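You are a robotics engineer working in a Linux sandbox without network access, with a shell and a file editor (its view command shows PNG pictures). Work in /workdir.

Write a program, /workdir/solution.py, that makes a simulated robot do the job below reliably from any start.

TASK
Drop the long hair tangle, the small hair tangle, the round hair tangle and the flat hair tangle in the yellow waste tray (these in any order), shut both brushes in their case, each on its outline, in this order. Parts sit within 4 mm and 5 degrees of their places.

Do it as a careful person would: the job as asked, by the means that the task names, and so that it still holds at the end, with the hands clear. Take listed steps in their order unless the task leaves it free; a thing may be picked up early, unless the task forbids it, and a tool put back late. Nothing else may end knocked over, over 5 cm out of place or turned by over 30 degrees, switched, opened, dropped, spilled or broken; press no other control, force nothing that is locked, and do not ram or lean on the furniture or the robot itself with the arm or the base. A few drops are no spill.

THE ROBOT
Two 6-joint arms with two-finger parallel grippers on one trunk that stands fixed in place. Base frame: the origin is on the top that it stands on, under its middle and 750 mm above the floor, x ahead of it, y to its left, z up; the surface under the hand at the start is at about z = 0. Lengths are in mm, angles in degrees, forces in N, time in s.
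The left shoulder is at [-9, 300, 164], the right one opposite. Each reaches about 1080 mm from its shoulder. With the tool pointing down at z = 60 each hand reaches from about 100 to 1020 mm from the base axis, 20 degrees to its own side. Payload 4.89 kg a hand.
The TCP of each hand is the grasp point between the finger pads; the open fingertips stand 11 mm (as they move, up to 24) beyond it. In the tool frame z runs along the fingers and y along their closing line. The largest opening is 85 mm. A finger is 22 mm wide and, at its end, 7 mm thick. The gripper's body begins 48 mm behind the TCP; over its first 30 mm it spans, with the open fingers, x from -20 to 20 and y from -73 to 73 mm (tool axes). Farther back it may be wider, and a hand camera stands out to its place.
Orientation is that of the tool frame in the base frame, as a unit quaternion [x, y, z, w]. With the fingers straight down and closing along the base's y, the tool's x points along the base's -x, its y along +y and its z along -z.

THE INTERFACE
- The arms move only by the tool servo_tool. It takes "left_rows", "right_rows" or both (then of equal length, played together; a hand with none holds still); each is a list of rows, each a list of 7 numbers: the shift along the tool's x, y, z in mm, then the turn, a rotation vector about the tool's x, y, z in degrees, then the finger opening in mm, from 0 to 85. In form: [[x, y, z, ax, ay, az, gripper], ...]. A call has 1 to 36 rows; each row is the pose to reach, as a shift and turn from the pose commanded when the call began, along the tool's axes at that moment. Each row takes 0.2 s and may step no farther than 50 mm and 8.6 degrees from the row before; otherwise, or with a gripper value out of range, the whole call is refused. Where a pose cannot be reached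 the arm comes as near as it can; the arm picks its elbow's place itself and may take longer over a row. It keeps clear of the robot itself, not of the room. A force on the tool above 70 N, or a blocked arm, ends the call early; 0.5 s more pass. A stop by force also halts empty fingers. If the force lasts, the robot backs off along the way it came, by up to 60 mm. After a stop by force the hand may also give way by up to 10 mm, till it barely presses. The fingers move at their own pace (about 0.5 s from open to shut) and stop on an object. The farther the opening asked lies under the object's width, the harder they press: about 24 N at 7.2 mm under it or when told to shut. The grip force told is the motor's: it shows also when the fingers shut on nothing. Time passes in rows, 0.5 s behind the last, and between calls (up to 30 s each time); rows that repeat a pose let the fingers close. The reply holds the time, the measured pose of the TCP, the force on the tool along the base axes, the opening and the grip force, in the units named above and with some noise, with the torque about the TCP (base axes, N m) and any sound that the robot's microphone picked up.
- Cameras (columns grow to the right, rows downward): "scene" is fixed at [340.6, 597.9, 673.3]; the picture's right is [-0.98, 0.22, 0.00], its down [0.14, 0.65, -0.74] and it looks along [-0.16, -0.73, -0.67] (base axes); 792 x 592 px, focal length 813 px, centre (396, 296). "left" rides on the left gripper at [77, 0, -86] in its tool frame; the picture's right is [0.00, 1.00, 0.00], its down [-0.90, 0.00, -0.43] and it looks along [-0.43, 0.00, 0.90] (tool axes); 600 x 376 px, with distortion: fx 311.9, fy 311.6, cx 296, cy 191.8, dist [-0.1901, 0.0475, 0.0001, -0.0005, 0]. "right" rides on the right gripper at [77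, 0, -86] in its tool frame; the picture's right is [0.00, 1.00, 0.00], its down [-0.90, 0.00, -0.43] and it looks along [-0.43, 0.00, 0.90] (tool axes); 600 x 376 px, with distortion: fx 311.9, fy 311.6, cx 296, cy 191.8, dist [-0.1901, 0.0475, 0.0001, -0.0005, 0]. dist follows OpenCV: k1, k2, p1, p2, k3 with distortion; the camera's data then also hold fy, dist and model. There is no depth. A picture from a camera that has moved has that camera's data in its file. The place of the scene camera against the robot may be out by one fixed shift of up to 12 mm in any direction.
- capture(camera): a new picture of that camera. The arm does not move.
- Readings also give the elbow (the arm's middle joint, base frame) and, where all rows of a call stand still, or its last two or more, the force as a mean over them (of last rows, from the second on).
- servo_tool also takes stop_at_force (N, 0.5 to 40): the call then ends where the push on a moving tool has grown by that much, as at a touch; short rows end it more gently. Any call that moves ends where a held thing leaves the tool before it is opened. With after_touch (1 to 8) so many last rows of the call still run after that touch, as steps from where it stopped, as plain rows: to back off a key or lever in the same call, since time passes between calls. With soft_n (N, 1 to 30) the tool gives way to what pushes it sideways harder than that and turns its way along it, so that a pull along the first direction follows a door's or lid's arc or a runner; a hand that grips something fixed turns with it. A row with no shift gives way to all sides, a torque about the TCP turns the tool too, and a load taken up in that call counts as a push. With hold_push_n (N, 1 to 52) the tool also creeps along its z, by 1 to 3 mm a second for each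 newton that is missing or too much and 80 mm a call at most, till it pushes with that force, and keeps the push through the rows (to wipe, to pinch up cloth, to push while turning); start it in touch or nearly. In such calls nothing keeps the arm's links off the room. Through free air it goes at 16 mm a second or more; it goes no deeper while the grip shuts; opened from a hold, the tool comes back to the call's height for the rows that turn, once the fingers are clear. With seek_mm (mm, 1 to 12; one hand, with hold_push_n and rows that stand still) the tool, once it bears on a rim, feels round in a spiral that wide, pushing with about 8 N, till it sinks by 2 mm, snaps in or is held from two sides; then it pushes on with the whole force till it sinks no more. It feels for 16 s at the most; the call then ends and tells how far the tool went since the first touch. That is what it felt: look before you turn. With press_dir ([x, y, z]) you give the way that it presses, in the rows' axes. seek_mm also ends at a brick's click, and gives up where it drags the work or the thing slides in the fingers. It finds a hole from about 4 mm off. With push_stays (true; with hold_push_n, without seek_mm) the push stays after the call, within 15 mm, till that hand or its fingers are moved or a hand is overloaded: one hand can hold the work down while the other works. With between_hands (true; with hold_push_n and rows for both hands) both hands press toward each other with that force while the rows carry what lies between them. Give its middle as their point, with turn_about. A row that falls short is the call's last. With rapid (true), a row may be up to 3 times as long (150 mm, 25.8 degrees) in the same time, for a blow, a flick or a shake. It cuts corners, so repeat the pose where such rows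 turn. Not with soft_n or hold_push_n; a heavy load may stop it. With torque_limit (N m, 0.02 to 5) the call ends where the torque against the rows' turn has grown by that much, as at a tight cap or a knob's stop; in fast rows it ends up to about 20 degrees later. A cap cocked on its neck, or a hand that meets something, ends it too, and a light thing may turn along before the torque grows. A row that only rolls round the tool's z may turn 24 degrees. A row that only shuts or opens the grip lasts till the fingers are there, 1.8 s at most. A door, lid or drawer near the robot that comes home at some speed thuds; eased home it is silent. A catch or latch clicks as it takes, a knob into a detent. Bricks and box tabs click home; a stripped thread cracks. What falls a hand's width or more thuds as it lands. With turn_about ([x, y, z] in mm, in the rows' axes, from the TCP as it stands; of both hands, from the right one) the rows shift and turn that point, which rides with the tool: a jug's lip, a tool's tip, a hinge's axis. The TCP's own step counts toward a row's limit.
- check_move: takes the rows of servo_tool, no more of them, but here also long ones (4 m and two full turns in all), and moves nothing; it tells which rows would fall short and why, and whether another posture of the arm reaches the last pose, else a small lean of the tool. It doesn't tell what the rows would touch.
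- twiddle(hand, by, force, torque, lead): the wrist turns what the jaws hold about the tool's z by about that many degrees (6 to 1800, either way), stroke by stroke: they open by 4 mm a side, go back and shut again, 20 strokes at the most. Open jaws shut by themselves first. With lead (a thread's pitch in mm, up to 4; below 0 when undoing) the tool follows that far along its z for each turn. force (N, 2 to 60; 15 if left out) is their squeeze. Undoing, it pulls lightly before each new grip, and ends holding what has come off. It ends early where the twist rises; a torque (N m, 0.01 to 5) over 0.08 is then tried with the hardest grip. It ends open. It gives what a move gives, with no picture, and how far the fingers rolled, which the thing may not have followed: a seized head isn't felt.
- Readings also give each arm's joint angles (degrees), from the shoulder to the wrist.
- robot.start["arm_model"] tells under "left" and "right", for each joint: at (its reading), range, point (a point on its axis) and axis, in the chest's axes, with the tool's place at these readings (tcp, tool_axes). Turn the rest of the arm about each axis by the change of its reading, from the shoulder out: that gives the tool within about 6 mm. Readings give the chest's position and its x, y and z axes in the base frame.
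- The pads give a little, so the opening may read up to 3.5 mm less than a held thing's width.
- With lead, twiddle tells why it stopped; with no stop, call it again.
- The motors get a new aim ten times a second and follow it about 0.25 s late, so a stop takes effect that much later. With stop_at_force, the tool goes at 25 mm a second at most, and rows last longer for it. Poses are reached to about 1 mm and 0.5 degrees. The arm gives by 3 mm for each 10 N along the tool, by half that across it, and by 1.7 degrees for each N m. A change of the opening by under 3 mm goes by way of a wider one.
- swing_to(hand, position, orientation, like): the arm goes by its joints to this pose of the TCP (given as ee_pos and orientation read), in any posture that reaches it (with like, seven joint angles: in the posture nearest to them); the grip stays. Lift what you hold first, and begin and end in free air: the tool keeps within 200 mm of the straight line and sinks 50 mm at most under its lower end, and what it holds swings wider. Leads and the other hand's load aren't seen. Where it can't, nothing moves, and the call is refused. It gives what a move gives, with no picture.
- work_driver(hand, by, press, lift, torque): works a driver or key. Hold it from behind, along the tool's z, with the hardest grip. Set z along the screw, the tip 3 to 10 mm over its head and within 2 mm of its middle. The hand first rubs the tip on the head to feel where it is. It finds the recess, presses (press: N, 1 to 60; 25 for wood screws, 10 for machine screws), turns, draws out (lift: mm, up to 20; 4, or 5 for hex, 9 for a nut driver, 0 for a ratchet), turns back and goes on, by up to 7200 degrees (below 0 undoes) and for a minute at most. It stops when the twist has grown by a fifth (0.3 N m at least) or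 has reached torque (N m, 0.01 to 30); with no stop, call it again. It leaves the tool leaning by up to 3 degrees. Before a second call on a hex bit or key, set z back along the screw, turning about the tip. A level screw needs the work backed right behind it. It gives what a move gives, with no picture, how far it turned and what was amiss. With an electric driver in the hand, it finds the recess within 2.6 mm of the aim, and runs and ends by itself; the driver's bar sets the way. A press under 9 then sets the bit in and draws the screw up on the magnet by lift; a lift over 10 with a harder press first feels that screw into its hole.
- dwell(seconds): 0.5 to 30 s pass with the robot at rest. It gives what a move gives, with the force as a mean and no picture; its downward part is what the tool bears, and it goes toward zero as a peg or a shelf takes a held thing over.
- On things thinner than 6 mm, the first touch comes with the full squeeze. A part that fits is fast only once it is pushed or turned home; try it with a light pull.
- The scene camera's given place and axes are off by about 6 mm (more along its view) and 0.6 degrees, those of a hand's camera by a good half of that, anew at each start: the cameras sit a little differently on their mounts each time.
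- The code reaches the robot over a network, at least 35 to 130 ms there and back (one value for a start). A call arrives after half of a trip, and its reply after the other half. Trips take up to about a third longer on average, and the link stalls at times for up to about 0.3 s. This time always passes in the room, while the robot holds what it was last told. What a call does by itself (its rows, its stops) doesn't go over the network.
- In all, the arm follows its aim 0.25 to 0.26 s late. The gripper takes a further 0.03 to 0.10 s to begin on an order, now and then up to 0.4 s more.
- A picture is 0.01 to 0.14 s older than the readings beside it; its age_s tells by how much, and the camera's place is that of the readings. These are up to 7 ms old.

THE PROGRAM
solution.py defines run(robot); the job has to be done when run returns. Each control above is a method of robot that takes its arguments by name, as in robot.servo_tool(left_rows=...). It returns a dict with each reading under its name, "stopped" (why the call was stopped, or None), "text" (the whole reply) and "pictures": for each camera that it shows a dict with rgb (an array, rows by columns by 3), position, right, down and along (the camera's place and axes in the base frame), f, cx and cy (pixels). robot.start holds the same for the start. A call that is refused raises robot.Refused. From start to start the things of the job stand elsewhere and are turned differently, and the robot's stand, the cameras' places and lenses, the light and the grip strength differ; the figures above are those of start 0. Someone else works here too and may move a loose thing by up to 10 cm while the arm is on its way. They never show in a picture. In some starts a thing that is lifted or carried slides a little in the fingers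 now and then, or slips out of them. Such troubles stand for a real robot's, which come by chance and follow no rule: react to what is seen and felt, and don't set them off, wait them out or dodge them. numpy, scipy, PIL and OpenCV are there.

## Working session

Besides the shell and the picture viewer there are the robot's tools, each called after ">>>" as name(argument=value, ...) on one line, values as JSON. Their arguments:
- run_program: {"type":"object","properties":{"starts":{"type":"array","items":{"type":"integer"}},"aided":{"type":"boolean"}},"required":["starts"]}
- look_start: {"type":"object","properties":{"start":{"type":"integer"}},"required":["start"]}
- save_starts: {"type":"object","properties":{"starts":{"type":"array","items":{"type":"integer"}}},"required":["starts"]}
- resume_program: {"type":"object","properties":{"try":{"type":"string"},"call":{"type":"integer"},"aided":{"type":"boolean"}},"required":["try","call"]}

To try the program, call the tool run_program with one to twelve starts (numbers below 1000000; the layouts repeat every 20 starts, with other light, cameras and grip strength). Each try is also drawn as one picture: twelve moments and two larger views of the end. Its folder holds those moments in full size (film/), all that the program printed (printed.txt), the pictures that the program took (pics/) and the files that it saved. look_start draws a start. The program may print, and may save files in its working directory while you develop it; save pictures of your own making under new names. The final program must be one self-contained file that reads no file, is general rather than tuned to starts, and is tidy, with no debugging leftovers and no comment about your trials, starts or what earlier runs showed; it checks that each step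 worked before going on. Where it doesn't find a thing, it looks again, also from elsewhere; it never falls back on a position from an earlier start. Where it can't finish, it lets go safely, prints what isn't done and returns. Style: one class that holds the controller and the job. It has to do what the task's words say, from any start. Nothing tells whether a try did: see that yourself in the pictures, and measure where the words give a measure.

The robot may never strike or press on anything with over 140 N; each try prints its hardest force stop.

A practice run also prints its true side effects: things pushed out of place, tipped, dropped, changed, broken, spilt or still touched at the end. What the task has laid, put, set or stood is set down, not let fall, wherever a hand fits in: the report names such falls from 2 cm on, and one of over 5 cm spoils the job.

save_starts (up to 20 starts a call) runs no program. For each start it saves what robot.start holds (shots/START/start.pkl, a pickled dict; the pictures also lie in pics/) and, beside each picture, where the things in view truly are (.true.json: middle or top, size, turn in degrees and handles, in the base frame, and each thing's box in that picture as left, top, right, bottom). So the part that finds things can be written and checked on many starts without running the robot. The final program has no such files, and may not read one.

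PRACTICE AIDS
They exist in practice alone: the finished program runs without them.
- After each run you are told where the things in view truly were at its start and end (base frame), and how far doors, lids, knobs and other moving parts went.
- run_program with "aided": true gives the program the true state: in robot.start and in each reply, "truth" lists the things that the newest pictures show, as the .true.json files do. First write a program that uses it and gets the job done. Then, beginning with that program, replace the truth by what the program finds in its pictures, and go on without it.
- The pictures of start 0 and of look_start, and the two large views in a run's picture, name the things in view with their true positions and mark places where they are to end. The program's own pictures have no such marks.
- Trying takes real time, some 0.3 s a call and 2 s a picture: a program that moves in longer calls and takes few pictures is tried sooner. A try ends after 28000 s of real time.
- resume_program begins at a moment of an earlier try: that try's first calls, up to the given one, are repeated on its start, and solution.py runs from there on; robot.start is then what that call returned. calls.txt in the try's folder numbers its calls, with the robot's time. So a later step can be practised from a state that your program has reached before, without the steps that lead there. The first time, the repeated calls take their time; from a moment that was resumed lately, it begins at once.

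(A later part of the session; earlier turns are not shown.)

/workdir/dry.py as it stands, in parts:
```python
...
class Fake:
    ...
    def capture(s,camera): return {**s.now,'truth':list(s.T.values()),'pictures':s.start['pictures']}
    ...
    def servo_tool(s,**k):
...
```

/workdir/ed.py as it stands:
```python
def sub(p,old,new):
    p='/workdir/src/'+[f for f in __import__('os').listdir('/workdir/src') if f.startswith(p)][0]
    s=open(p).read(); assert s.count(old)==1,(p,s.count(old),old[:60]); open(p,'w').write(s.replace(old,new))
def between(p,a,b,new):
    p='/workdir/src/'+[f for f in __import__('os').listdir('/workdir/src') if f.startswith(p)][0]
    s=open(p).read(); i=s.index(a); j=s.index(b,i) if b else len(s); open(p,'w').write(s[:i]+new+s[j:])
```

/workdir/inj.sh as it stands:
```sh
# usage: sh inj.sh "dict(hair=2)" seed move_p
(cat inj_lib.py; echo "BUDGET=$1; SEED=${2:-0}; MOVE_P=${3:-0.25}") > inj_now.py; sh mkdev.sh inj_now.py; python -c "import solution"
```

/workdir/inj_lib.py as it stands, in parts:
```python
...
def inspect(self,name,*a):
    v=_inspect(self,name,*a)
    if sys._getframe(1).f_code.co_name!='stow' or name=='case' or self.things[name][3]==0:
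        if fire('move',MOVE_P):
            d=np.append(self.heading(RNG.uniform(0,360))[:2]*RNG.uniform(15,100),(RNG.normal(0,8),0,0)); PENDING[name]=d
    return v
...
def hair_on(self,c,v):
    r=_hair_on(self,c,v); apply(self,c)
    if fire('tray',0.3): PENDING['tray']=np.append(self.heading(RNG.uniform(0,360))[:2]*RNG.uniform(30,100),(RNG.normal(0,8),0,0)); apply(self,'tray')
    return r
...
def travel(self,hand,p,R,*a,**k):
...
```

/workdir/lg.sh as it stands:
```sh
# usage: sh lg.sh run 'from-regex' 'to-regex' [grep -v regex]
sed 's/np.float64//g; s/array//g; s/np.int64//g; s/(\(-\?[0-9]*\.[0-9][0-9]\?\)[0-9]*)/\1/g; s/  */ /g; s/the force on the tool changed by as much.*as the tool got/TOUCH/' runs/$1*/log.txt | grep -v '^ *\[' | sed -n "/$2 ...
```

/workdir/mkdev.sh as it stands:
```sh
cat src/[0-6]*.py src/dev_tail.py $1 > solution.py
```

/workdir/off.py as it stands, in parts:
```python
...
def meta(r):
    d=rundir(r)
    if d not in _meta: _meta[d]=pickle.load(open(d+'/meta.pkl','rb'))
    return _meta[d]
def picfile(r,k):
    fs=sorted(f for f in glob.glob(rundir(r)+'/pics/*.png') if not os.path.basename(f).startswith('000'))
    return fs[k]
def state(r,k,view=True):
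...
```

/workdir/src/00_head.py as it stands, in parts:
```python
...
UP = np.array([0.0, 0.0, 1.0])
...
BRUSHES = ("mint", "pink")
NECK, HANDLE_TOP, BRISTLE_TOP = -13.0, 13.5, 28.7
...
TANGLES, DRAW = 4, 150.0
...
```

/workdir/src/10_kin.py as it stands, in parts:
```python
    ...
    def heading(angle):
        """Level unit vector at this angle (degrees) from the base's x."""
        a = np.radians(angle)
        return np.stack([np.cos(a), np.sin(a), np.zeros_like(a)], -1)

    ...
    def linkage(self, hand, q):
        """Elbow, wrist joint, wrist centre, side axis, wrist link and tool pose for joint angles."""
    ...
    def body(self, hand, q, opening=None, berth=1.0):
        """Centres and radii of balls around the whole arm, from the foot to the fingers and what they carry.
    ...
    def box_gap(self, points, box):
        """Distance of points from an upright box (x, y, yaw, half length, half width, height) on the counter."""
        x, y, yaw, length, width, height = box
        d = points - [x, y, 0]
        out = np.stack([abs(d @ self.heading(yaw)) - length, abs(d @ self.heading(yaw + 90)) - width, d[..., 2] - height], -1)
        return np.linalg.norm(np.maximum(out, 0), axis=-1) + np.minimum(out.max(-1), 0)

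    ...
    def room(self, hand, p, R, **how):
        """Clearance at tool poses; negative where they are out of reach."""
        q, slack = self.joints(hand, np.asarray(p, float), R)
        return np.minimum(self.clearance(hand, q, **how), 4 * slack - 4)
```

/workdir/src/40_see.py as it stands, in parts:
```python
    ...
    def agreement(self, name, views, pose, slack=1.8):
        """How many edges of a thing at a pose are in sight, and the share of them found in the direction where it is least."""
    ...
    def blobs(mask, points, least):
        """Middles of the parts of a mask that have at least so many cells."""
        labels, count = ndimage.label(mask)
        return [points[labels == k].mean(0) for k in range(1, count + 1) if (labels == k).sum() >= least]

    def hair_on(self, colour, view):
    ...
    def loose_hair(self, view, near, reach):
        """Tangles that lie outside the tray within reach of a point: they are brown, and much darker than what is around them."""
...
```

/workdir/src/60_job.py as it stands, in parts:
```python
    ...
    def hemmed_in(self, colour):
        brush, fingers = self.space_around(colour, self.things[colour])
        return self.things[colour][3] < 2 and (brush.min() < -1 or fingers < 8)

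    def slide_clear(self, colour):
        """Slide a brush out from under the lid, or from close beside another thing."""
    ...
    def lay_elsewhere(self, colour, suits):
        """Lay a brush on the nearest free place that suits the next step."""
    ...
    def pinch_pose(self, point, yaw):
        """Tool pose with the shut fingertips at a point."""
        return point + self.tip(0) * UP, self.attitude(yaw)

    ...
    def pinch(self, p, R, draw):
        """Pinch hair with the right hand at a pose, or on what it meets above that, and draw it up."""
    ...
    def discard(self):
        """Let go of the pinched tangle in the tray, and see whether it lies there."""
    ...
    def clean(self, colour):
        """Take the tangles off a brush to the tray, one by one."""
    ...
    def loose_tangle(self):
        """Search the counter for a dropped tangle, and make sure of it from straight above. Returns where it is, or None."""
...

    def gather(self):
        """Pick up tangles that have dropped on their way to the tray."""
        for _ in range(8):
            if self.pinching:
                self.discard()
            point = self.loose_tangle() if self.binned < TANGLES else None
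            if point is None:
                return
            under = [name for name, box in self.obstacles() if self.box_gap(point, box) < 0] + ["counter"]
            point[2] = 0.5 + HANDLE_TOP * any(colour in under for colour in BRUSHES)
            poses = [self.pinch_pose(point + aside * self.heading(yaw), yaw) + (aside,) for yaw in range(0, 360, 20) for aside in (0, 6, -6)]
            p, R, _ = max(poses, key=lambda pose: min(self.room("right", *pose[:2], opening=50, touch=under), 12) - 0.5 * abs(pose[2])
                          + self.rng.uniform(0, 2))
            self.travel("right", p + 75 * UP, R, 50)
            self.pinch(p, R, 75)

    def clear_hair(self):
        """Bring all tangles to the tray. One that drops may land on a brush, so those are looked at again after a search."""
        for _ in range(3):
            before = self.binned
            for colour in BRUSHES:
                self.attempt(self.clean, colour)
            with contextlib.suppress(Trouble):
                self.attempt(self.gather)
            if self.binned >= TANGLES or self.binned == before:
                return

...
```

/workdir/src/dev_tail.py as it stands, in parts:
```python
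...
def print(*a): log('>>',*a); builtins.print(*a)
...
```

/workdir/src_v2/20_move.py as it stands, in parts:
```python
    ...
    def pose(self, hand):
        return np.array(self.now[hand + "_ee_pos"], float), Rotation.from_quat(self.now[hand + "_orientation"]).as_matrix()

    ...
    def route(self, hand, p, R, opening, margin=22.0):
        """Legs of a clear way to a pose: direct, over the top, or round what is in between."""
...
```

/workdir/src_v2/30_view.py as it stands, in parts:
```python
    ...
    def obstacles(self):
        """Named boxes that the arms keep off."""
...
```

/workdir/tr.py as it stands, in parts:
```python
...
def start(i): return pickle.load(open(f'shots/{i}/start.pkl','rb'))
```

```bash
cd /workdir && sh lg.sh 024_start60000 'gather' 'stow' 'fit|agree|play|unmoved|search' | head -90
```

```text
354 gather
 pic 35 right gather/loose_tangle/around
 loose_hair [ 294. -404.06 0. ] -> []
 pic 36 right gather/loose_tangle/around
 loose_hair [ 464. -404.06 0. ] -> []
 pic 37 right gather/loose_tangle/around
 loose_hair [ 294. -214.06 0. ] -> [([ 336.43, -154.78, 5. ]), ([ 356. , -159.06, 5. ]), ([ 315.28, -139.82, 5. ])]
 pic 38 right gather/loose_tangle/around
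 loose_hair [ 336.43 -154.78 5. ] -> [([ 328.28, -173.78, 5. ]), ([ 337.16, -153.98, 5. ]), ([ 318.53, -166.43, 5. ]), ([ 354.5 , -158.14, 5. ]), ([ 314.51, -140.04, 5. ])]
367 pinch [ 328.28 -173.78 24.3 ] [[ 0.17 -0.98 0. ]
 grip right -> 0.0
378 discard
 pic 39 right gather/discard/discard/view_of_tray
 grip right -> 26.3
 pic 40 right gather/discard/discard/view_of_tray
 hair_in_tray -> 0
391 inspect tray
 pic 41 right gather/discard/discard/inspect/inspect
 hair_in_tray -> 0
 pic 42 right gather/loose_tangle/around
 loose_hair [ 294. -404.26 0. ] -> []
 pic 43 right gather/loose_tangle/around
 loose_hair [ 464. -404.26 0. ] -> []
 pic 44 right gather/loose_tangle/around
 loose_hair [ 294. -214.26 0. ] -> [([ 321.17, -142.7 , 5. ])]
 pic 45 right gather/loose_tangle/around
 loose_hair [ 321.17 -142.7 5. ] -> [([ 335.51, -158.64, 5. ]), ([ 321.8 , -143.83, 5. ])]
411 pinch [ 334.47 -164.55 24.3 ] [[ 0.17 0.98 0. ]
 grip right -> 0.1
422 discard
 pic 46 right gather/discard/discard/view_of_tray
 grip right -> 26.1
 pic 47 right gather/discard/discard/view_of_tray
 hair_in_tray -> 0
435 inspect tray
 pic 48 right gather/discard/discard/inspect/inspect
 hair_in_tray -> 0
 pic 49 right gather/loose_tangle/around
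 loose_hair [ 294. -403.69 0. ] -> []
 pic 50 right gather/loose_tangle/around
 loose_hair [ 464. -403.69 0. ] -> []
 pic 51 right gather/loose_tangle/around
 loose_hair [ 294. -213.69 0. ] -> [([ 330.38, -145.56, 5. ])]
 pic 52 right gather/loose_tangle/around
 loose_hair [ 330.38 -145.56 5. ] -> [([ 343.24, -165.87, 5. ]), ([ 333.45, -147.26, 5. ]), ([ 314.88, -151.56, 5. ])]
460 pinch [ 343.24 -165.87 24.3 ] [[ 0.17 -0.98 0. ]
 grip right -> 0.1
471 discard
 pic 53 right gather/discard/discard/view_of_tray
 grip right -> 25.8
 pic 54 right gather/discard/discard/view_of_tray
 hair_in_tray -> 0
484 inspect tray
 pic 55 right gather/discard/discard/inspect/inspect
 hair_in_tray -> 0
 pic 56 right gather/loose_tangle/around
 loose_hair [ 294. -404.24 0. ] -> []
 pic 57 right gather/loose_tangle/around
 loose_hair [ 464. -404.24 0. ] -> []
 pic 58 right gather/loose_tangle/around
 loose_hair [ 294. -214.24 0. ] -> [([ 333.54, -148.05, 5. ]), ([ 311.24, -144.07, 5. ]), ([ 302.69, -137.59, 5. ])]
 pic 59 right gather/loose_tangle/around
 loose_hair [ 333.54 -148.05 5. ] -> [([ 344.51, -162.01, 5. ]), ([ 332. , -147.18, 5. ]), ([ 310.39, -144.42, 5. ])]
504 pinch [ 345.55 -167.92 24.3 ] [[-0.17 0.98 0. ]
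 grip right -> 0.0
515 discard
 pic 60 right gather/discard/discard/view_of_tray
 grip right -> 25.8
 pic 61 right gather/discard/discard/view_of_tray
 hair_in_tray -> 0
528 inspect tray
 pic 62 right gather/discard/discard/inspect/inspect
 hair_in_tray -> 0
 pic 63 right gather/loose_tangle/around
 loose_hair [ 294. -403.84 0. ] -> []
 pic 64 right gather/loose_tangle/around
 loose_hair [ 464. -403.84 0. ] -> []
 pic 65 right gather/loose_tangle/around
 loose_hair [ 294. -213.84 0. ] -> [([ 350.45, -163.11, 5. ]), ([ 341.75, -145.93, 5. ]), ([ 304.4 , -134.12, 5. ])]
 pic 66 right gather/loose_tangle/around
 loose_hair [ 350.45 -163.11 5. ] -> [([ 352.74, -164.14, 5. ]), ([ 340.86, -146.3 , 5. ])]
548 pinch [ 352.74 -164.14 24.3 ] [[-0.17 0.98 0. ]
 grip right -> 0.0
559 discard
 pic 67 right gather/discard/discard/view_of_tray
 grip right -> 26.0
 pic 68 right gather/discard/discard/view_of_tray
 hair_in_tray -> 0
572 inspect tray
 pic 69 right gather/discard/discard/inspect/inspect
```

```bash
cd /workdir && python - <<'E'
from off import *
ims=[]
for k in (37,38,45,66):
    im=cv2.imread(picfile('024_start60000',k)); ims.append(im)
cv2.imwrite('v/a.png',cv2.resize(np.vstack([np.hstack(ims[:2]),np.hstack(ims[2:])]),None,fx=1.3,fy=1.3))
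E
```

```text
(no output)
```

View /workdir/v/a.png

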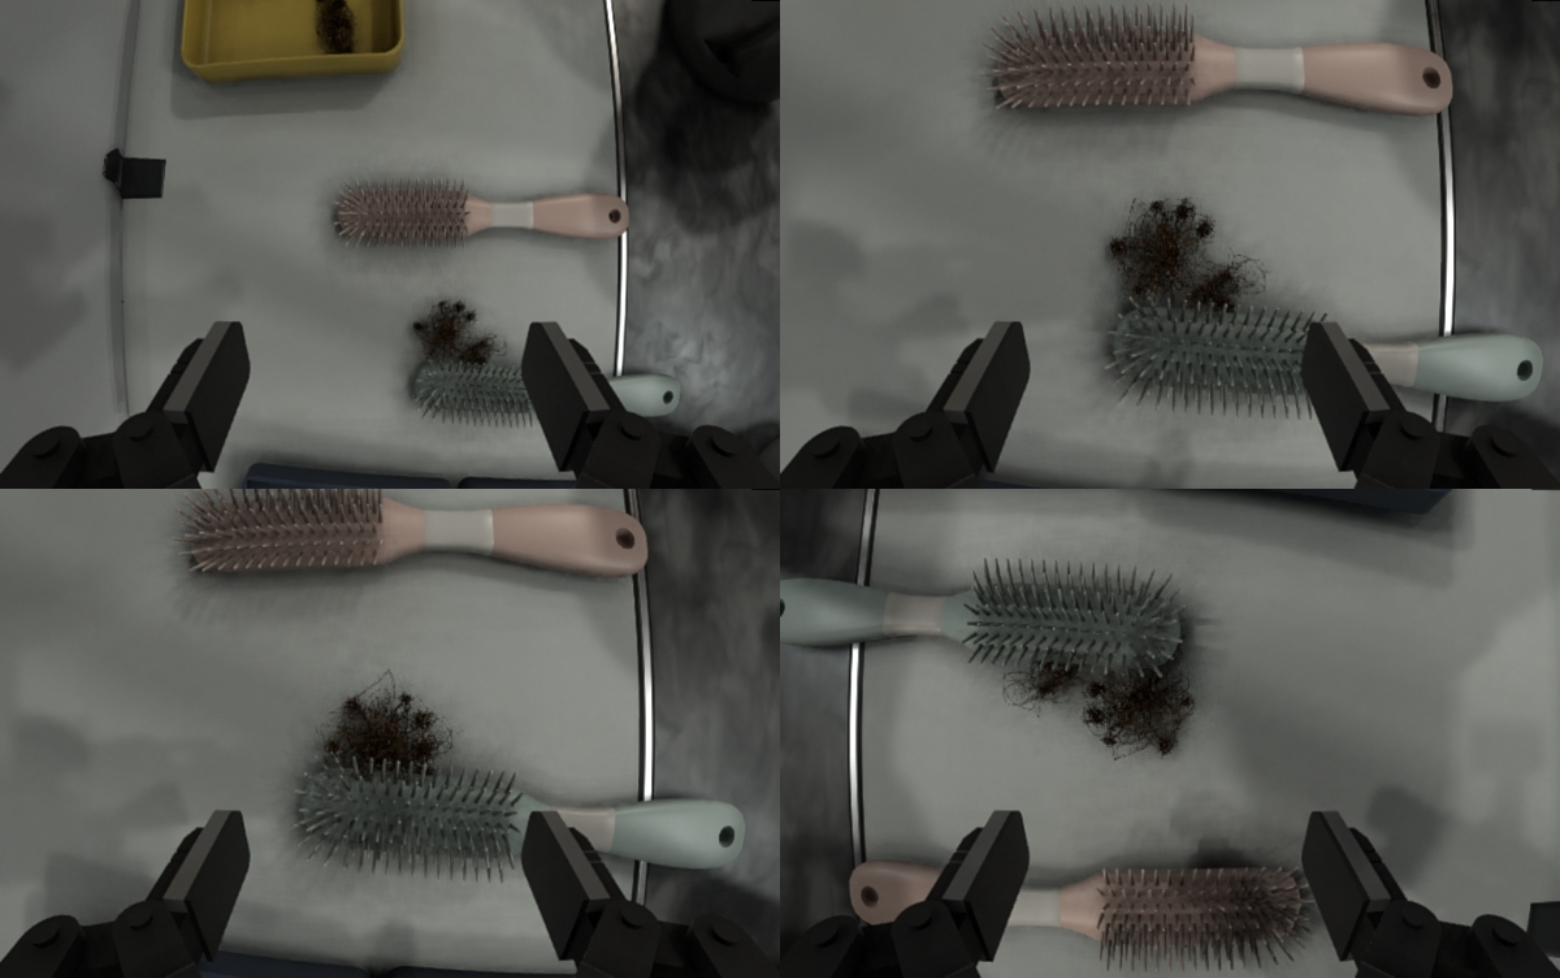

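```bash
cd /workdir && python - <<'E'
from ed import *
sub('40','''        """Middles of the parts of a mask that have at least so many cells."""
        labels, count = ndimage.label(mask)
        return [points[labels == k].mean(0) for k in range(1, count + 1) if (labels == k).sum() >= least]
''','''        """Middles of the parts of a mask that have at least so many cells, the largest first."""
        labels, count = ndimage.label(mask)
        parts = sorted((points[labels == k] for k in range(1, count + 1)), key=len, reverse=True)
        return [part.mean(0) for part in parts if len(part) >= least]
''')
between('60','    def gather(self):','    def clear_hair(self):','''    def pick_up_tangle(self, point):
        """Pinch a tangle that lies loose at a point, the fingers turned to where they have room."""
        under = [name for name, box in self.obstacles() if self.box_gap(point, box) < 0] + ["counter"]
        point = np.array([*point[:2], 0.5])
        poses = [self.pinch_pose(point + aside * self.heading(yaw), yaw) + (aside,) for yaw in range(0, 360, 20) for aside in (0, 6, -6)]
        p, R, _ = max(poses, key=lambda pose: min(self.room("right", *pose[:2], opening=50, touch=under), 12) - 0.5 * abs(pose[2])
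                      + self.rng.uniform(0, 2))
        self.travel("right", p + 75 * UP, R, 50)
        self.pinch(p, R, 75)

    def gather(self):
        """Pick up tangles that have dropped on their way to the tray; a brush that one lies against is laid elsewhere."""
        def apart(colour):
            return min(self.box_gap(point, box) for name, box in self.obstacles() if name == colour)

        for _ in range(10):
            if self.pinching:
                self.discard()
            point = self.loose_tangle() if self.binned < TANGLES else None
            if point is None:
                return
            colour = min(BRUSHES, key=apart)
            if apart(colour) > 14:
                self.pick_up_tangle(point)
                continue
            self.inspect(colour)
            if self.hemmed_in(colour):
                self.slide_clear(colour)
            else:
                self.lay_elsewhere(colour, lambda: apart(colour) > 45)

''')
E
sh inj.sh "dict(hair=3)" 0 0; python - <<'E'
import sys; sys.path.insert(0,'/workdir')
from off import *
for k in (37,38,45,66):
    b,v=state('024_start60000',k)
    print(k,[p.round() for p in b.loose_hair(v,np.array([330,-155,0.]),60)])
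E
```

```text
37 [array([ 336., -155.,    5.]), array([ 315., -140.,    5.]), array([ 356., -159.,    5.])]
38 [array([ 337., -154.,    5.]), array([ 314., -140.,    5.]), array([ 355., -158.,    5.]), array([ 328., -174.,    5.]), array([ 319., -166.,    5.])]
45 [array([ 322., -144.,    5.]), array([ 335., -159.,    5.])]
66 [array([ 341., -146.,    5.]), array([ 303., -136.,    5.]), array([ 353., -164.,    5.])]
```

```bash
cd /workdir && python - <<'E'
from ed import *
sub('60','''        point = np.array([*point[:2], 0.5])
''','''        point = np.array([*point[:2], 0.5 + HANDLE_TOP * any(colour in under for colour in BRUSHES)])
''')
sub('60','''            if apart(colour) > 14:
                self.pick_up_tangle(point)
                continue
            self.inspect(colour)
            if self.hemmed_in(colour):
''','''            if apart(colour) < 14 and self.hair_on(colour, self.inspect(colour)):
                self.clean(colour)
            elif not -6 < apart(colour) < 14:
                self.pick_up_tangle(point)
            elif self.hemmed_in(colour):
''')
E
sh inj.sh "dict(hair=3)" 0 0
```

```text
(no output)
```

>>> run_program(starts=[60000,60005,60011])

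```text
start 60000: the program ran to its end; ended at 473 s after 200 calls; force stops 0; side effects: none; picture: runs/025_start60000/film.png
truly, at the start (base frame, mm): long hair tangle middle [348.0, -227.0, 32.0]; waste tray top [451.0, -403.0, 4.0], turned -88.0 degrees; small hair tangle middle [391.0, -229.0, 32.0]; round hair tangle middle [328.0, -111.0, 32.0]; flat hair tangle middle [288.0, -110.0, 32.0]; brush case middle [257.0, 91.0, 12.0], turned 173.0 degrees; mint hairbrush middle [248.0, -104.0, 14.0], turned -5.0 degrees; pink hairbrush middle [304.0, -234.0, 14.0], turned 4.0 degrees; yellow waste tray middle [451.0, -403.0, 18.0], turned -88.0 degrees; brush case lid middle [420.0, 72.0, 15.0], turned to 176.0 degrees (shut 0.0, open 176.0)
truly, at the end (base frame, mm): long hair tangle middle [489.0, -377.0, 9.0]; waste tray top [451.0, -403.0, 4.0], turned -88.0 degrees; small hair tangle middle [424.0, -417.0, 8.0]; round hair tangle middle [482.0, -428.0, 9.0]; flat hair tangle middle [425.0, -381.0, 8.0]; brush case middle [254.0, 91.0, 12.0], turned 173.0 degrees; mint hairbrush middle [288.0, 87.0, 19.0], turned -97.0 degrees; pink hairbrush middle [219.0, 97.0, 19.0], turned -97.0 degrees
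truly, parts that move: brush case lid turns from 0 (shut) to 176 (open) degrees: 176 at the start, -0 to 176 on the way, -0 at the end
INJ hair dropped at [ 422. -291.  202.]
The job is done.
seats [array([ 0.5, -0.6,  0.9]), array([ 1.2, -0.5,  0.6])]

start 60005: the program ran to its end; ended at 577 s after 251 calls; force stops 0; side effects: none; picture: runs/025_start60005/film.png
truly, at the start (base frame, mm): long hair tangle middle [358.0, -526.0, 32.0]; waste tray top [432.0, -685.0, 4.0], turned -115.0 degrees; small hair tangle middle [399.0, -537.0, 32.0]; round hair tangle middle [433.0, -388.0, 32.0]; flat hair tangle middle [394.0, -396.0, 32.0]; brush case middle [284.0, -186.0, 12.0], turned -28.0 degrees; mint hairbrush middle [354.0, -399.0, 14.0], turned 7.0 degrees; pink hairbrush middle [313.0, -524.0, 14.0], turned -8.0 degrees; yellow waste tray middle [432.0, -685.0, 18.0], turned -115.0 degrees; old toothbrush middle [260.0, 115.0, 8.0], turned -10.0 degrees; lilac hairbrush middle [306.0, 260.0, 14.0], turned 3.0 degrees
truly, at the end (base frame, mm): long hair tangle middle [413.0, -648.0, 9.0]; waste tray top [432.0, -685.0, 4.0], turned -115.0 degrees; small hair tangle middle [467.0, -672.0, 8.0]; round hair tangle middle [392.0, -701.0, 9.0]; flat hair tangle middle [454.0, -713.0, 8.0]; brush case middle [382.0, -181.0, 12.0], turned -14.0 degrees; mint hairbrush middle [347.0, -172.0, 19.0], turned 76.0 degrees; pink hairbrush middle [416.0, -187.0, 19.0], turned 76.0 degrees; yellow waste tray middle [432.0, -685.0, 18.0], turned -115.0 degrees; plastic cup middle [405.0, 350.0, 50.0], turned -90.0 degrees; lilac hairbrush middle [306.0, 260.0, 14.0], turned 3.0 degrees; hair dryer switch middle [438.0, 496.0, 44.0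], slid to -0.0 (shut 0.0, open 24.0); sponge middle [250.0, 350.0, 16.0]; hair dryer middle [467.0, 462.0, 35.0], turned -90.0 degrees; spray bottle middle [440.0, 595.0, 135.0], turned 0.0 degrees
truly, parts that move: hair dryer switch slides from 0 (shut) to 24 (open) mm: -0 at the start, -0 to -0 on the way, -0 at the end; brush case lid turns from 0 (shut) to 176 (open) degrees: 176 at the start, -0 to 176 on the way, -0 at the end
INJ hair dropped at [ 437. -513.  202.]
Setback: injected: held thing left.
INJ hair dropped at [ 385. -550.  383.]
INJ hair dropped at [ 461. -595.  202.]
The job is done.
seats [array([-1.3,  2. ,  0.2]), array([-0.8,  1.1, -0. ])]

start 60011: the program ran to its end; ended at 2269 s after 879 calls; force stops 0; side effects: none; picture: runs/025_start60011/film.png
truly, at the start (base frame, mm): long hair tangle middle [460.0, -567.0, 32.0]; waste tray top [452.0, -696.0, 4.0], turned -88.0 degrees; small hair tangle middle [503.0, -570.0, 32.0]; round hair tangle middle [369.0, -424.0, 32.0]; flat hair tangle middle [330.0, -429.0, 32.0]; brush case middle [327.0, -188.0, 12.0], turned -147.0 degrees; mint hairbrush middle [289.0, -429.0, 14.0], turned 3.0 degrees; pink hairbrush middle [416.0, -574.0, 14.0], turned 3.0 degrees; brush case lid middle [463.0, -98.0, 15.0], turned to 176.0 degrees (shut 0.0, open 176.0); old toothbrush middle [260.0, 65.0, 8.0], turned -10.0 degrees; brush-cleaning rake middle [251.0, 130.0, 7.0], turned 10.0 degrees; lilac hairbrush middle [306.0, 210.0, 14.0], turned 3.0 degrees; plastic cup middle [405.0, 300.0, 50.0], turned -90.0 degrees
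truly, at the end (base frame, mm): long hair tangle middle [460.0, -567.0, 32.0]; waste tray top [452.0, -696.0, 4.0], turned -88.0 degrees; small hair tangle middle [503.0, -570.0, 32.0]; round hair tangle middle [389.0, -512.0, 5.0]; flat hair tangle middle [337.0, -438.0, 32.0]; brush case middle [327.0, -188.0, 12.0], turned -147.0 degrees; mint hairbrush middle [313.0, -405.0, 14.0], turned -51.0 degrees; pink hairbrush middle [416.0, -574.0, 14.0], turned 3.0 degrees; plastic cup middle [405.0, 300.0, 50.0], turned -90.0 degrees; yellow waste tray middle [452.0, -696.0, 18.0], turned -88.0 degrees; hair dryer switch middle [438.0, 446.0, 44.0], slid to -0.0 (shut 0.0, open 24.0); spray bottle middle [440.0, 545.0, 135.0], turned 0.0 degrees; hair dryer middle [467.0, 412.0, 35.0], turned -90.0 degrees; lilac hairbrush middle [306.0, 210.0, 14.0], turned 3.0 degrees; sponge middle [250.0, 300.0, 16.0]; hair dryer plug middle [278.0, 525.0, 41.0], turned -90.0 degrees
truly, parts that move: brush case lid turns from 0 (shut) to 176 (open) degrees: 176 at the start, 176 to 176 on the way, 176 at the end; hair dryer switch slides from 0 (shut) to 24 (open) mm: -0 at the start, -0 to -0 on the way, -0 at the end
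INJ hair dropped at [ 389. -503.  202.]
Setback: injected: held thing left.
INJ hair dropped at [ 384. -475.  384.]
INJ hair dropped at [ 422. -562.  202.]
Setback: injected: held thing left.
Setback: there is still hair on the mint brush.
Setback: there is still hair on the mint brush.
Setback: there is still hair on the mint brush.
Giving up: too many setbacks.
Not done: 4 of the tangles were not seen to land in the tray; the mint brush is not on its outline; the pink brush is not on its outline; the case is not shut.
seats []
```

```bash
cd /workdir && sh lg.sh 025_start60005 'survey' 'zzz' 'agree|pic |grip|hair_in|loose' | grep -E "case|outlines|lid|>>" | head -60; echo ------; sh lg.sh 025_start60011 'injected' 'still hair' 'agree|fit|play|unmoved|search' | head -120
```

```text
 search case -> [(280.0, -184.0, (-28))]
 fit outlines -> (([ 283.51, -186.18, -27.32, 0. , 176. ]), 1232, 0.99)
 fit outlines -> (([ 282.6 , -184.97, -27.33, 0. , 176. ]), 1244, 0.99)
>> INJ hair dropped at [ 437. -513. 202.]
>> Setback: injected: held thing left.
 search case -> [(284.0, -184.0, (-28))]
>> INJ hair dropped at [ 385. -550. 383.]
>> INJ hair dropped at [ 461. -595. 202.]
449 inspect case right
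 fit case -> (([ 291.06, -178.37, -29.02, 0. , 176. ]), 632, 0.21)
 search case -> [(378.60, -176.97, (-12))]
 fit case -> (([ 376.9 , -183.03, -14.79, 0. , 176. ]), 516, 0.85)
 fit case -> (([ 377.39, -183.32, -14.71, 0. , 176. ]), 637, 0.92)
 unmoved case -> True
 fit case -> (([ 376.34, -182.56, -14.66, 0. , 176. ]), 252, 0.85)
488 inspect case right
 fit case -> (([ 377.12, -181.7 , -14.6 , 0. , 176. ]), 556, 0.89)
 unmoved case -> True
 fit case -> (([ 378.45, -182.57, -14.69, 0. , 176. ]), 181, 0.97)
 fit case -> (([ 378.26, -182.44, -14.52, 0. , 176. ]), 270, 0.98)
524 inspect case
 fit case -> (([ 378.41, -183. , -14.56, 0. , 176. ]), 426, 0.92)
526 swing_lid 1 [82.0]
 unmoved lid -> True
 play shut_lid/swing_lid/swing_lid/move right None off [-0.78 -0.24 0.34] w 58.4 
546 inspect case
 fit case -> (([ 380.7 , -181.44, -13.75, 0. , 82.75]), 525, 0.94)
549 swing_lid -1 [0, 12, 25, 40]
 unmoved lid -> True
 play shut_lid/swing_lid/swing_lid/move right None off [ 0.07 0.19 -0.12] w 58.4 
 play shut_lid/swing_lid/swing_lid right None off [0.18 0.86 1.25] w 44.0 click
 play shut_lid/swing_lid/swing_lid/move right None off [-0.2 1.1 0.37] w 55.4 click
568 inspect case
 play shut_lid/inspect/inspect/travel/travel right None off [ 0.12 0.11 -0.03] w 85.7 click
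 fit case -> (([ 382.35, -180.21, -13.42, 0. , 0. ]), 146, 0.97)
>> The job is done.
{'case': ([ 382.35, -180.21, -13.42, 0. , 0. ]), 'tray': ([ 432.11, -684.09, -114.24, 0. , 0. ])} {'pink': ([33.74, 2.03, 90.16, 4. , 0. ]), 'mint': ([-35.84, 1.08, 89.97, 4. , 0. ])} {'left
------
>> Setback: injected: held thing left.
152 back_off
152 survey
 pic 13 left survey
 pic 14 right survey
 pic 15 right survey
 grip right -> 25.8
 grip right -> 0.0
>> INJ hair dropped at [ 384. -475. 384.]
180 discard
 pic 16 right clean/discard/discard/view_of_tray
 grip right -> 26.2
 pic 17 right clean/discard/discard/view_of_tray
 hair_in_tray -> 0
194 inspect tray
 pic 18 right clean/discard/discard/inspect/inspect
 hair_in_tray -> 0
196 inspect mint
 pic 19 right clean/inspect/inspect
 hair_on mint -> [41.56, 118.69]
199 pluck mint 118.69999999999999
 pic 20 right clean/pluck/hold_down
214 pinch [ 382.07 -489.36 52. ] [[-0.65 0.76 0. ]
 grip right -> 0.2
234 discard
 pic 21 right clean/discard/discard/view_of_tray
 grip right -> 26.0
 pic 22 right clean/discard/discard/view_of_tray
 hair_in_tray -> 0
247 inspect tray
 pic 23 right clean/discard/discard/inspect/inspect
 hair_in_tray -> 0
252 inspect mint
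 pic 24 right clean/inspect/inspect
 hair_on mint -> [41.86, 118.48]
260 pluck mint 118.48387096774202
 pic 25 right clean/pluck/hold_down
276 pinch [ 382.26 -489.59 52. ] [[-0.65 0.76 0. ]
 grip right -> 0.0
296 discard
 pic 26 right clean/discard/discard/view_of_tray
 grip right -> 26.1
 pic 27 right clean/discard/discard/view_of_tray
 hair_in_tray -> 0
308 inspect tray
 pic 28 right clean/discard/discard/inspect/inspect
 hair_in_tray -> 0
313 inspect mint
 pic 29 right clean/inspect/inspect
 hair_on mint -> [41.07, 118.40]
322 pluck mint 118.40350877192995
 pic 30 right clean/pluck/hold_down
337 pinch [ 382.14 -489.51 52. ] [[-0.65 0.76 0. ]
 grip right -> 0.0
 grip right -> 25.9
 grip right -> 0.0
>> INJ hair dropped at [ 422. -562. 202.]
>> Setback: injected: held thing left.
361 back_off
361 survey
 pic 31 left survey
 pic 32 right survey
 pic 33 right survey
378 discard
 pic 34 right clean/discard/discard/view_of_tray
 grip right -> 26.0
 pic 35 right clean/discard/discard/view_of_tray
 hair_in_tray -> 0
399 inspect tray
 pic 36 right clean/discard/discard/inspect/inspect
 hair_in_tray -> 0
403 inspect mint
 pic 37 right clean/inspect/inspect
 hair_on mint -> [41.70, 118.41]
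412 pluck mint 118.41666666666663
 pic 38 right clean/pluck/hold_down
427 pinch [ 382.8 -490.03 52. ] [[-0.65 0.76 0. ]
 grip right -> 0.1
447 discard
 pic 39 right clean/discard/discard/view_of_tray
 grip right -> 26.2
 pic 40 right clean/discard/discard/view_of_tray
 hair_in_tray -> 0
460 inspect tray
 pic 41 right clean/discard/discard/inspect/inspect
 hair_in_tray -> 0
464 inspect mint
 pic 42 right clean/inspect/inspect
 hair_on mint -> [40.94, 118.39]
473 pluck mint 118.39285714285722
 pic 43 right clean/pluck/hold_down
488 pinch [ 382.73 -490.83 52. ] [[-0.65 0.76 0. ]
 grip right -> 0.0
509 discard
 pic 44 right clean/discard/discard/view_of_tray
 grip right -> 25.9
 pic 45 right clean/discard/discard/view_of_tray
 hair_in_tray -> 0
522 inspect tray
 pic 46 right clean/discard/discard/inspect/inspect
 hair_in_tray -> 0
527 inspect mint
 pic 47 right clean/inspect/inspect
 hair_on mint -> [41.19, 118.18]
535 pluck mint 118.18644067796583
 pic 48 right clean/pluck/hold_down
550 pinch [ 383.01 -491.56 52. ] [[-0.65 0.76 0. ]
 grip right -> 0.0
570 discard
 pic 49 right clean/discard/discard/view_of_tray
 grip right -> 26.0
 pic 50 right clean/discard/discard/view_of_tray
 hair_in_tray -> 0
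583 inspect tray
 pic 51 right clean/discard/discard/inspect/inspect
 hair_in_tray -> 0
587 inspect mint
 pic 52 right clean/inspect/inspect
 hair_on mint -> [41.18, 117.83]
596 pluck mint 117.83582089552243
```

```bash
cd /workdir && sh lg.sh 025_start60011 'inspect mint' 'injected' 'agree|unmoved' | head -50; python - <<'E'
import sys; sys.path.insert(0,'/workdir')
from off import *
r='025_start60005'
for k,M in enumerate(meta(r)):
    b,v=state(r,k)
    if 'case' not in b.things: continue
    a=b.agreement('case',[v],np.array([283.5,-186,-27.3,0,176]),4.5); c=b.agreement('case',[v],np.array([377,-183,-14.7,0,176]),4.5)
    if max(a[0],c[0])>40: print(k,round(M['clock']),M['tag'],'old',a[0],round(a[1],2),'new',c[0],round(c[1],2))
    if M['clock']>460: break
E
```

```text
62 inspect mint
 pic 9 right clean/inspect/inspect
 fit mint -> (([ 289.05, -423.85, 7.29, 0. , 0. ]), 199, 0.55)
 search mint -> [(292.0, -428.0, (4))]
 fit mint -> (([ 289.47, -428.95, 3.79, 0. , 0. ]), 199, 0.74)
 hair_on mint -> [40.30, 79.07]
66 lay_elsewhere mint
66 carry mint [ 304. -400. -50. 0. 0.] ('right', 0, -12, -13.0)
 pic 10 right clean/lay_elsewhere/carry/take_hold
 fit mint -> (([ 288.78, -428.03, 3.86, 0. , 0. ]), 199, 0.66)
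 play clean/lay_elsewhere/carry/take_hold/move right None off [-0.26 0.37 -0.73] w 35.0 
 grip right -> 20.9
 play clean/lay_elsewhere/carry/move right stopped in row 14 (right hand): TOUCH off [-0.03 0.84 3.27] w 20.9 
 grip right -> 32.7
109 inspect mint
 pic 11 right clean/inspect/inspect
 fit mint -> (([ 304.71, -399.31, -49.95, 0. , 0. ]), 199, 0.82)
 hair_on mint -> [41.67, 77.19]
113 pluck mint 77.19254658385093
 pic 12 right clean/pluck/hold_down
 play clean/pluck/hold_down left None off [ 1.16 -0.35 -4.85] w 0.1 
128 pinch [ 354.38 -458.4 52. ] [[ 0.64 -0.77 0. ]
 play clean/pluck/pinch/move right None off [-0.28 -0.6 0.3 ] w 50.3 
 play clean/pluck/pinch/move right None off [ 0.82 -0.5 -0.7 ] w 50.3 
 grip right -> 1.5
 grip right -> 25.5
 grip right -> 0.1
>> INJ hair dropped at [ 389. -503. 202.]
>> Setback: injected: held thing left.
196 inspect mint
 pic 19 right clean/inspect/inspect
 fit mint -> (([ 305.12, -398.98, -49.59, 0. , 0. ]), 199, 0.82)
 hair_on mint -> [41.56, 118.69]
199 pluck mint 118.69999999999999
 pic 20 right clean/pluck/hold_down
 play clean/pluck/hold_down left None off [ 0.01 0.32 -5.05] w 0.0 
214 pinch [ 382.07 -489.36 52. ] [[-0.65 0.76 0. ]
 play clean/pluck/pinch/move right None off [-0.47 1.26 0.1 ] w 50.0 
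 play clean/pluck/pinch/move right None off [-0.37 0.16 -0.4 ] w 50.0 
 grip right -> 0.2
234 discard
 pic 21 right clean/discard/discard/view_of_tray
 fit tray -> (([ 452.24, -695.3 , -87.57, 0. , 0. ]), 133, 0.96)
 play clean/discard/discard/move right None off [-0.34 0.24 -0.7 ] w 0.2 
 grip right -> 26.0
 pic 22 right clean/discard/discard/view_of_tray
 fit tray -> (([ 452.35, -695.38, -87.48, 0. , 0. ]), 133, 0.96)
 hair_in_tray -> 0
247 inspect tray
 pic 23 right clean/discard/discard/inspect/inspect
3 26 calibrate old 481 0.9 new 539 0.1
4 30 calibrate old 600 0.98 new 533 0.21
5 33 calibrate old 596 0.89 new 423 0.15
6 42 calibrate old 480 0.94 new 539 0.12
7 45 calibrate old 603 0.99 new 534 0.19
8 48 calibrate old 613 0.96 new 442 0.17
9 57 clean/inspect/inspect old 76 0.88 new 135 0.03
10 74 clean/pluck/hold_down old 224 0.89 new 350 0.1
11 118 survey old 651 0.89 new 639 0.12
12 124 survey old 535 0.85 new 544 0.13
13 127 survey old 643 0.96 new 669 0.14
17 158 clean/inspect/inspect old 108 0.95 new 156 0.06
18 171 clean/pluck/hold_down old 259 0.27 new 350 0.91
19 199 clean/discard/discard/view_of_tray old 68 0.25 new 196 0.65
20 208 clean/discard/discard/view_of_tray old 77 0.22 new 201 0.61
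21 214 clean/inspect/inspect old 117 0.04 new 167 0.93
23 239 clean/lay_elsewhere/carry/take_hold old 86 0.06 new 118 0.61
30 327 clean/pluck/hold_down old 120 0.38 new 189 0.67
31 355 clean/discard/discard/view_of_tray old 218 0.29 new 223 0.73
32 365 clean/discard/discard/view_of_tray old 167 0.45 new 228 0.71
38 404 gather/loose_tangle/around old 565 0.3 new 609 0.9
39 407 gather/loose_tangle/around old 414 0.45 new 618 0.88
40 410 gather/loose_tangle/around old 533 0.23 new 626 0.88
42 436 gather/discard/discard/view_of_tray old 75 0.16 new 25 0.52
43 445 gather/discard/discard/view_of_tray old 77 0.25 new 31 0.5
44 449 stow/inspect/inspect old 76 0.09 new 144 0.92
45 452 stow/inspect/inspect old 635 0.17 new 510 0.99
46 456 stow/inspect/inspect old 511 0.25 new 636 0.97
47 460 stow/carry/take_hold old 398 0.18 new 305 0.86
```

```bash
cd /workdir && python - <<'E'
from off import *
ims=[cv2.imread(picfile('025_start60011',k)) for k in (19,20)]
cv2.imwrite('v/a.png',cv2.resize(np.hstack(ims),None,fx=1.3,fy=1.3))
E
```

```text
(no output)
```

View /workdir/v/a.png

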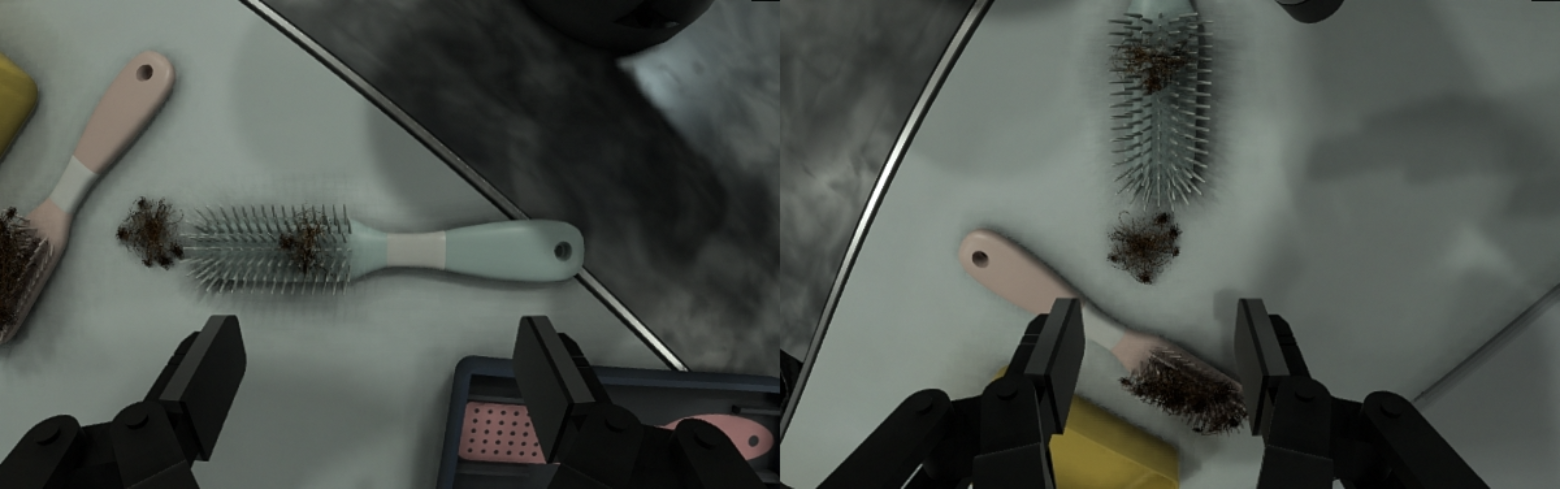

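```bash
cd /workdir && awk '$2>150 && $2<176' runs/025_start60005/calls.txt; cat > solution.py <<'E'
def run(robot):
    print(robot.start['text'])
E
python - <<'E'
import sys; sys.path.insert(0,'/workdir')
from off import *
for k in (17,18):
    M=meta('025_start60005')[k]; print(M['clock'],{h:M['pose'][h][0].round() for h in M['pose']})
E
```

```text
58 151.1 s servo_tool
59 153.1 s servo_tool
60 153.2 s capture
61 155.3 s servo_tool
62 155.4 s capture
63 158.5 s servo_tool
64 158.5 s capture
65 163.3 s servo_tool
66 170.8 s servo_tool
67 170.8 s capture
68 172.8 s servo_tool
69 175.0 s servo_tool
158.5 {'left': array([400., 299., 419.]), 'right': array([ 361., -432.,  115.])}
170.8 {'left': array([ 275., -399.,   97.]), 'right': array([ 394., -393.,  127.])}
```

>>> resume_program(try="025_start60005", call=65)

```text
start 60005: the program ran to its end; ended at 163 s after 0 calls; force stops 0; side effects: none; picture: runs/026_start60005/film.png
truly, at the start (base frame, mm): long hair tangle middle [358.0, -526.0, 32.0]; waste tray top [432.0, -685.0, 4.0], turned -115.0 degrees; small hair tangle middle [399.0, -537.0, 32.0]; round hair tangle middle [433.0, -388.0, 32.0]; flat hair tangle middle [394.0, -396.0, 32.0]; brush case middle [284.0, -186.0, 12.0], turned -28.0 degrees; mint hairbrush middle [354.0, -399.0, 14.0], turned 7.0 degrees; pink hairbrush middle [313.0, -524.0, 14.0], turned -8.0 degrees; yellow waste tray middle [432.0, -685.0, 18.0], turned -115.0 degrees; old toothbrush middle [260.0, 115.0, 8.0], turned -10.0 degrees; lilac hairbrush middle [306.0, 260.0, 14.0], turned 3.0 degrees
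truly, at the end (base frame, mm): long hair tangle middle [358.0, -526.0, 32.0]; waste tray top [432.0, -685.0, 4.0], turned -115.0 degrees; small hair tangle middle [399.0, -537.0, 32.0]; round hair tangle middle [426.0, -512.0, 5.0]; flat hair tangle middle [395.0, -396.0, 32.0]; brush case middle [284.0, -186.0, 12.0], turned -28.0 degrees; mint hairbrush middle [354.0, -399.0, 14.0], turned 7.0 degrees; pink hairbrush middle [313.0, -524.0, 14.0], turned -8.0 degrees; yellow waste tray middle [432.0, -685.0, 18.0], turned -115.0 degrees; plastic cup middle [405.0, 350.0, 50.0], turned -90.0 degrees; brush case lid middle [138.0, -110.0, 15.0], turned to 176.0 degrees (shut 0.0, open 176.0); lilac hairbrush middle [306.0, 260.0, 14.0], turned 3.0 degrees; hair dryer middle [467.0, 462.0, 35.0], turned -90.0 degrees
truly, parts that move: brush case lid turns from 0 (shut) to 176 (open) degrees: 176 at the start, 176 to 176 on the way, 176 at the end
clock: 162.5
left_ee_pos: [400.1, 298.6, 418.6]
left_orientation: [-0.003, 1.0, 0.0, -0.002]
left_wrist_force: [-0.2, 0.5, 0.5]
left_moment: [0.0, 0.0, -0.05]
left_grip_width: 85.1
left_gripper_force: 0.3
left_joint angles: [-2.1, -19.8, 0.0, 95.5, 75.5, 90.0, -1.9]
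left_elbow: [-85.0, 409.0, 565.7]
right_ee_pos: [394.6, -392.0, 127.0]
right_orientation: [0.998, 0.063, 0.0, 0.002]
right_wrist_force: [0.6, -0.1, -0.3]
right_moment: [0.04, 0.01, -0.02]
right_grip_width: 50.1
right_gripper_force: 0.1
right_joint angles: [-18.6, -17.7, 0.0, 138.4, 120.8, 90.1, 154.2]
right_elbow: [-61.4, -373.4, 570.1]
right joints allow a turn about the tool's z of: [20.0, -330.0]
chest position: [0.1, -0.0, 164.0]
chest axes: [[1.0, 0.0, 0.0], [0.0, 1.0, 0.0], [0.0, 0.0, 1.0]]
```

```bash
cd /workdir && python - <<'E'
import sys; sys.path.insert(0,'/workdir')
from off import *
b,_=state('025_start60005',17,False); M=meta('025_start60005')[18]
b.aim['right']=M['pose']['right']; b.opening['right']=50
legs=b.route('left',*M['pose']['left'],85)
q=np.vstack(legs); c,r=b.body('left',q,85,berth=0); p=b.linkage('left',q)[5]
g=np.min([(b.box_gap(c,box)-r).min(1) for n,box in b.obstacles() if n=='case'],axis=0)
for k in range(0,len(q),6): print(p[k].round(),round(g[k]))
print('least',g.min(),p[g.argmin()])
E
```

```text
[400. 299. 419.] 202
[393. 262. 398.] 205
[387. 224. 377.] 211
[380. 187. 357.] 218
[374. 149. 336.] 226
[367. 112. 316.] 235
[361.  75. 295.] 245
[354.  37. 274.] 252
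[347.  -0. 254.] 215
[341. -38. 233.] 182
[334. -75. 212.] 157
[ 328. -113.  192.] 138
[ 321. -150.  171.] 123
[ 315. -188.  151.] 103
[ 308. -225.  130.] 84
[ 301. -263.  109.] 65
[ 295. -300.   89.] 47
[ 288. -338.   68.] 38
[ 283. -363.   54.] 48
[ 276. -368.   55.] 47
[ 274. -376.   64.] 56
[ 274. -389.   82.] 76
least 36.89617867817898 [ 289.44 -331.33   71.5 ]
```

```bash
cd /workdir && cat > solution.py <<'E'
def run(robot):
    t=robot.start['text']; print('\n'.join(l for l in t.split('\n') if 'force' in l or 'ee_pos' in l or 'stop' in l or 'heard' in l))
E
```

```text
(no output)
```

>>> resume_program(try="025_start60005", call=66)

```text
start 60005: the program ran to its end; ended at 170 s after 0 calls; force stops 0; side effects: none; picture: runs/027_start60005/film.png
truly, at the start (base frame, mm): long hair tangle middle [358.0, -526.0, 32.0]; waste tray top [432.0, -685.0, 4.0], turned -115.0 degrees; small hair tangle middle [399.0, -537.0, 32.0]; round hair tangle middle [433.0, -388.0, 32.0]; flat hair tangle middle [394.0, -396.0, 32.0]; brush case middle [284.0, -186.0, 12.0], turned -28.0 degrees; mint hairbrush middle [354.0, -399.0, 14.0], turned 7.0 degrees; pink hairbrush middle [313.0, -524.0, 14.0], turned -8.0 degrees; yellow waste tray middle [432.0, -685.0, 18.0], turned -115.0 degrees; old toothbrush middle [260.0, 115.0, 8.0], turned -10.0 degrees; lilac hairbrush middle [306.0, 260.0, 14.0], turned 3.0 degrees
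truly, at the end (base frame, mm): long hair tangle middle [358.0, -526.0, 32.0]; waste tray top [432.0, -685.0, 4.0], turned -115.0 degrees; small hair tangle middle [399.0, -537.0, 32.0]; round hair tangle middle [426.0, -512.0, 5.0]; flat hair tangle middle [395.0, -396.0, 32.0]; brush case middle [378.0, -183.0, 12.0], turned -15.0 degrees; mint hairbrush middle [354.0, -399.0, 14.0], turned 7.0 degrees; pink hairbrush middle [313.0, -524.0, 14.0], turned -8.0 degrees; brush case lid middle [219.0, -141.0, 15.0], turned to 176.0 degrees (shut 0.0, open 176.0); yellow waste tray middle [432.0, -685.0, 18.0], turned -115.0 degrees
truly, parts that move: spray bottle trigger turns from 0 (shut) to 20 (open) degrees: -0 at the start, -0 to -0 on the way, -0 at the end; brush case lid turns from 0 (shut) to 176 (open) degrees: 176 at the start, 176 to 176 on the way, 176 at the end; hair dryer switch slides from 0 (shut) to 24 (open) mm: -0 at the start, -0 to -0 on the way, -0 at the end
left_ee_pos: [274.8, -399.5, 96.7]
left_wrist_force: [-0.2, 0.5, 0.5]
left_gripper_force: 21.6
right_ee_pos: [394.8, -391.9, 126.9]
right_wrist_force: [-0.1, -0.3, 0.9]
right_gripper_force: 0.1
```

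```bash
cd /workdir && cat > solution.py <<'E'
def run(robot):
    rows=[[100*k/16,-400*k/16,170*k/16,0,0,0,85] for k in range(1,17)]
    r=robot.servo_tool(left_rows=rows+rows[-1:]*20); print(r['left_ee_pos'],r['stopped'])
E
```

```text
(no output)
```

>>> resume_program(try="025_start60005", call=65)

```text
start 60005: the program ran to its end; ended at 170 s after 1 calls; force stops 0; side effects: none; picture: runs/028_start60005/film.png
truly, at the start (base frame, mm): long hair tangle middle [358.0, -526.0, 32.0]; waste tray top [432.0, -685.0, 4.0], turned -115.0 degrees; small hair tangle middle [399.0, -537.0, 32.0]; round hair tangle middle [433.0, -388.0, 32.0]; flat hair tangle middle [394.0, -396.0, 32.0]; brush case middle [284.0, -186.0, 12.0], turned -28.0 degrees; mint hairbrush middle [354.0, -399.0, 14.0], turned 7.0 degrees; pink hairbrush middle [313.0, -524.0, 14.0], turned -8.0 degrees; yellow waste tray middle [432.0, -685.0, 18.0], turned -115.0 degrees; old toothbrush middle [260.0, 115.0, 8.0], turned -10.0 degrees; lilac hairbrush middle [306.0, 260.0, 14.0], turned 3.0 degrees
truly, at the end (base frame, mm): long hair tangle middle [358.0, -526.0, 32.0]; waste tray top [432.0, -685.0, 4.0], turned -115.0 degrees; small hair tangle middle [399.0, -537.0, 32.0]; round hair tangle middle [426.0, -512.0, 5.0]; flat hair tangle middle [395.0, -396.0, 32.0]; brush case middle [284.0, -186.0, 12.0], turned -28.0 degrees; mint hairbrush middle [354.0, -399.0, 14.0], turned 7.0 degrees; pink hairbrush middle [313.0, -524.0, 14.0], turned -8.0 degrees; brush case lid middle [138.0, -110.0, 15.0], turned to 176.0 degrees (shut 0.0, open 176.0); yellow waste tray middle [432.0, -685.0, 18.0], turned -115.0 degrees; old toothbrush middle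 [260.0, 115.0, 8.0], turned -10.0 degrees; brush-cleaning rake middle [251.0, 180.0, 7.0], turned 10.0 degrees; lilac hairbrush middle [306.0, 260.0, 14.0], turned 3.0 degrees
truly, parts that move: spray bottle trigger turns from 0 (shut) to 20 (open) degrees: -0 at the start, -0 to -0 on the way, -0 at the end; brush case lid turns from 0 (shut) to 176 (open) degrees: 176 at the start, 176 to 176 on the way, 176 at the end; hair dryer switch slides from 0 (shut) to 24 (open) mm: -0 at the start, -0 to -0 on the way, -0 at the end
[299.3, -100.6, 249.4] None
```

```bash
cd /workdir && cat > solution.py <<'E'
import numpy as np
def run(robot):
    d=np.array([110,-520,310])/8
    for n in range(8):
        rows=[[*map(float,d*k/3),0,0,0,0] for k in range(1,4)]
        r=robot.servo_tool(left_rows=rows); c=robot.capture(camera='scene')
        t=[x for x in c['truth'] if x.get('name')=='brush case'] if isinstance(c['truth'],list) else c['truth']
        print(r['clock'],r['left_ee_pos'],r['left_wrist_force'],r['stopped'],str(t)[:110])
E
```

```text
(no output)
```

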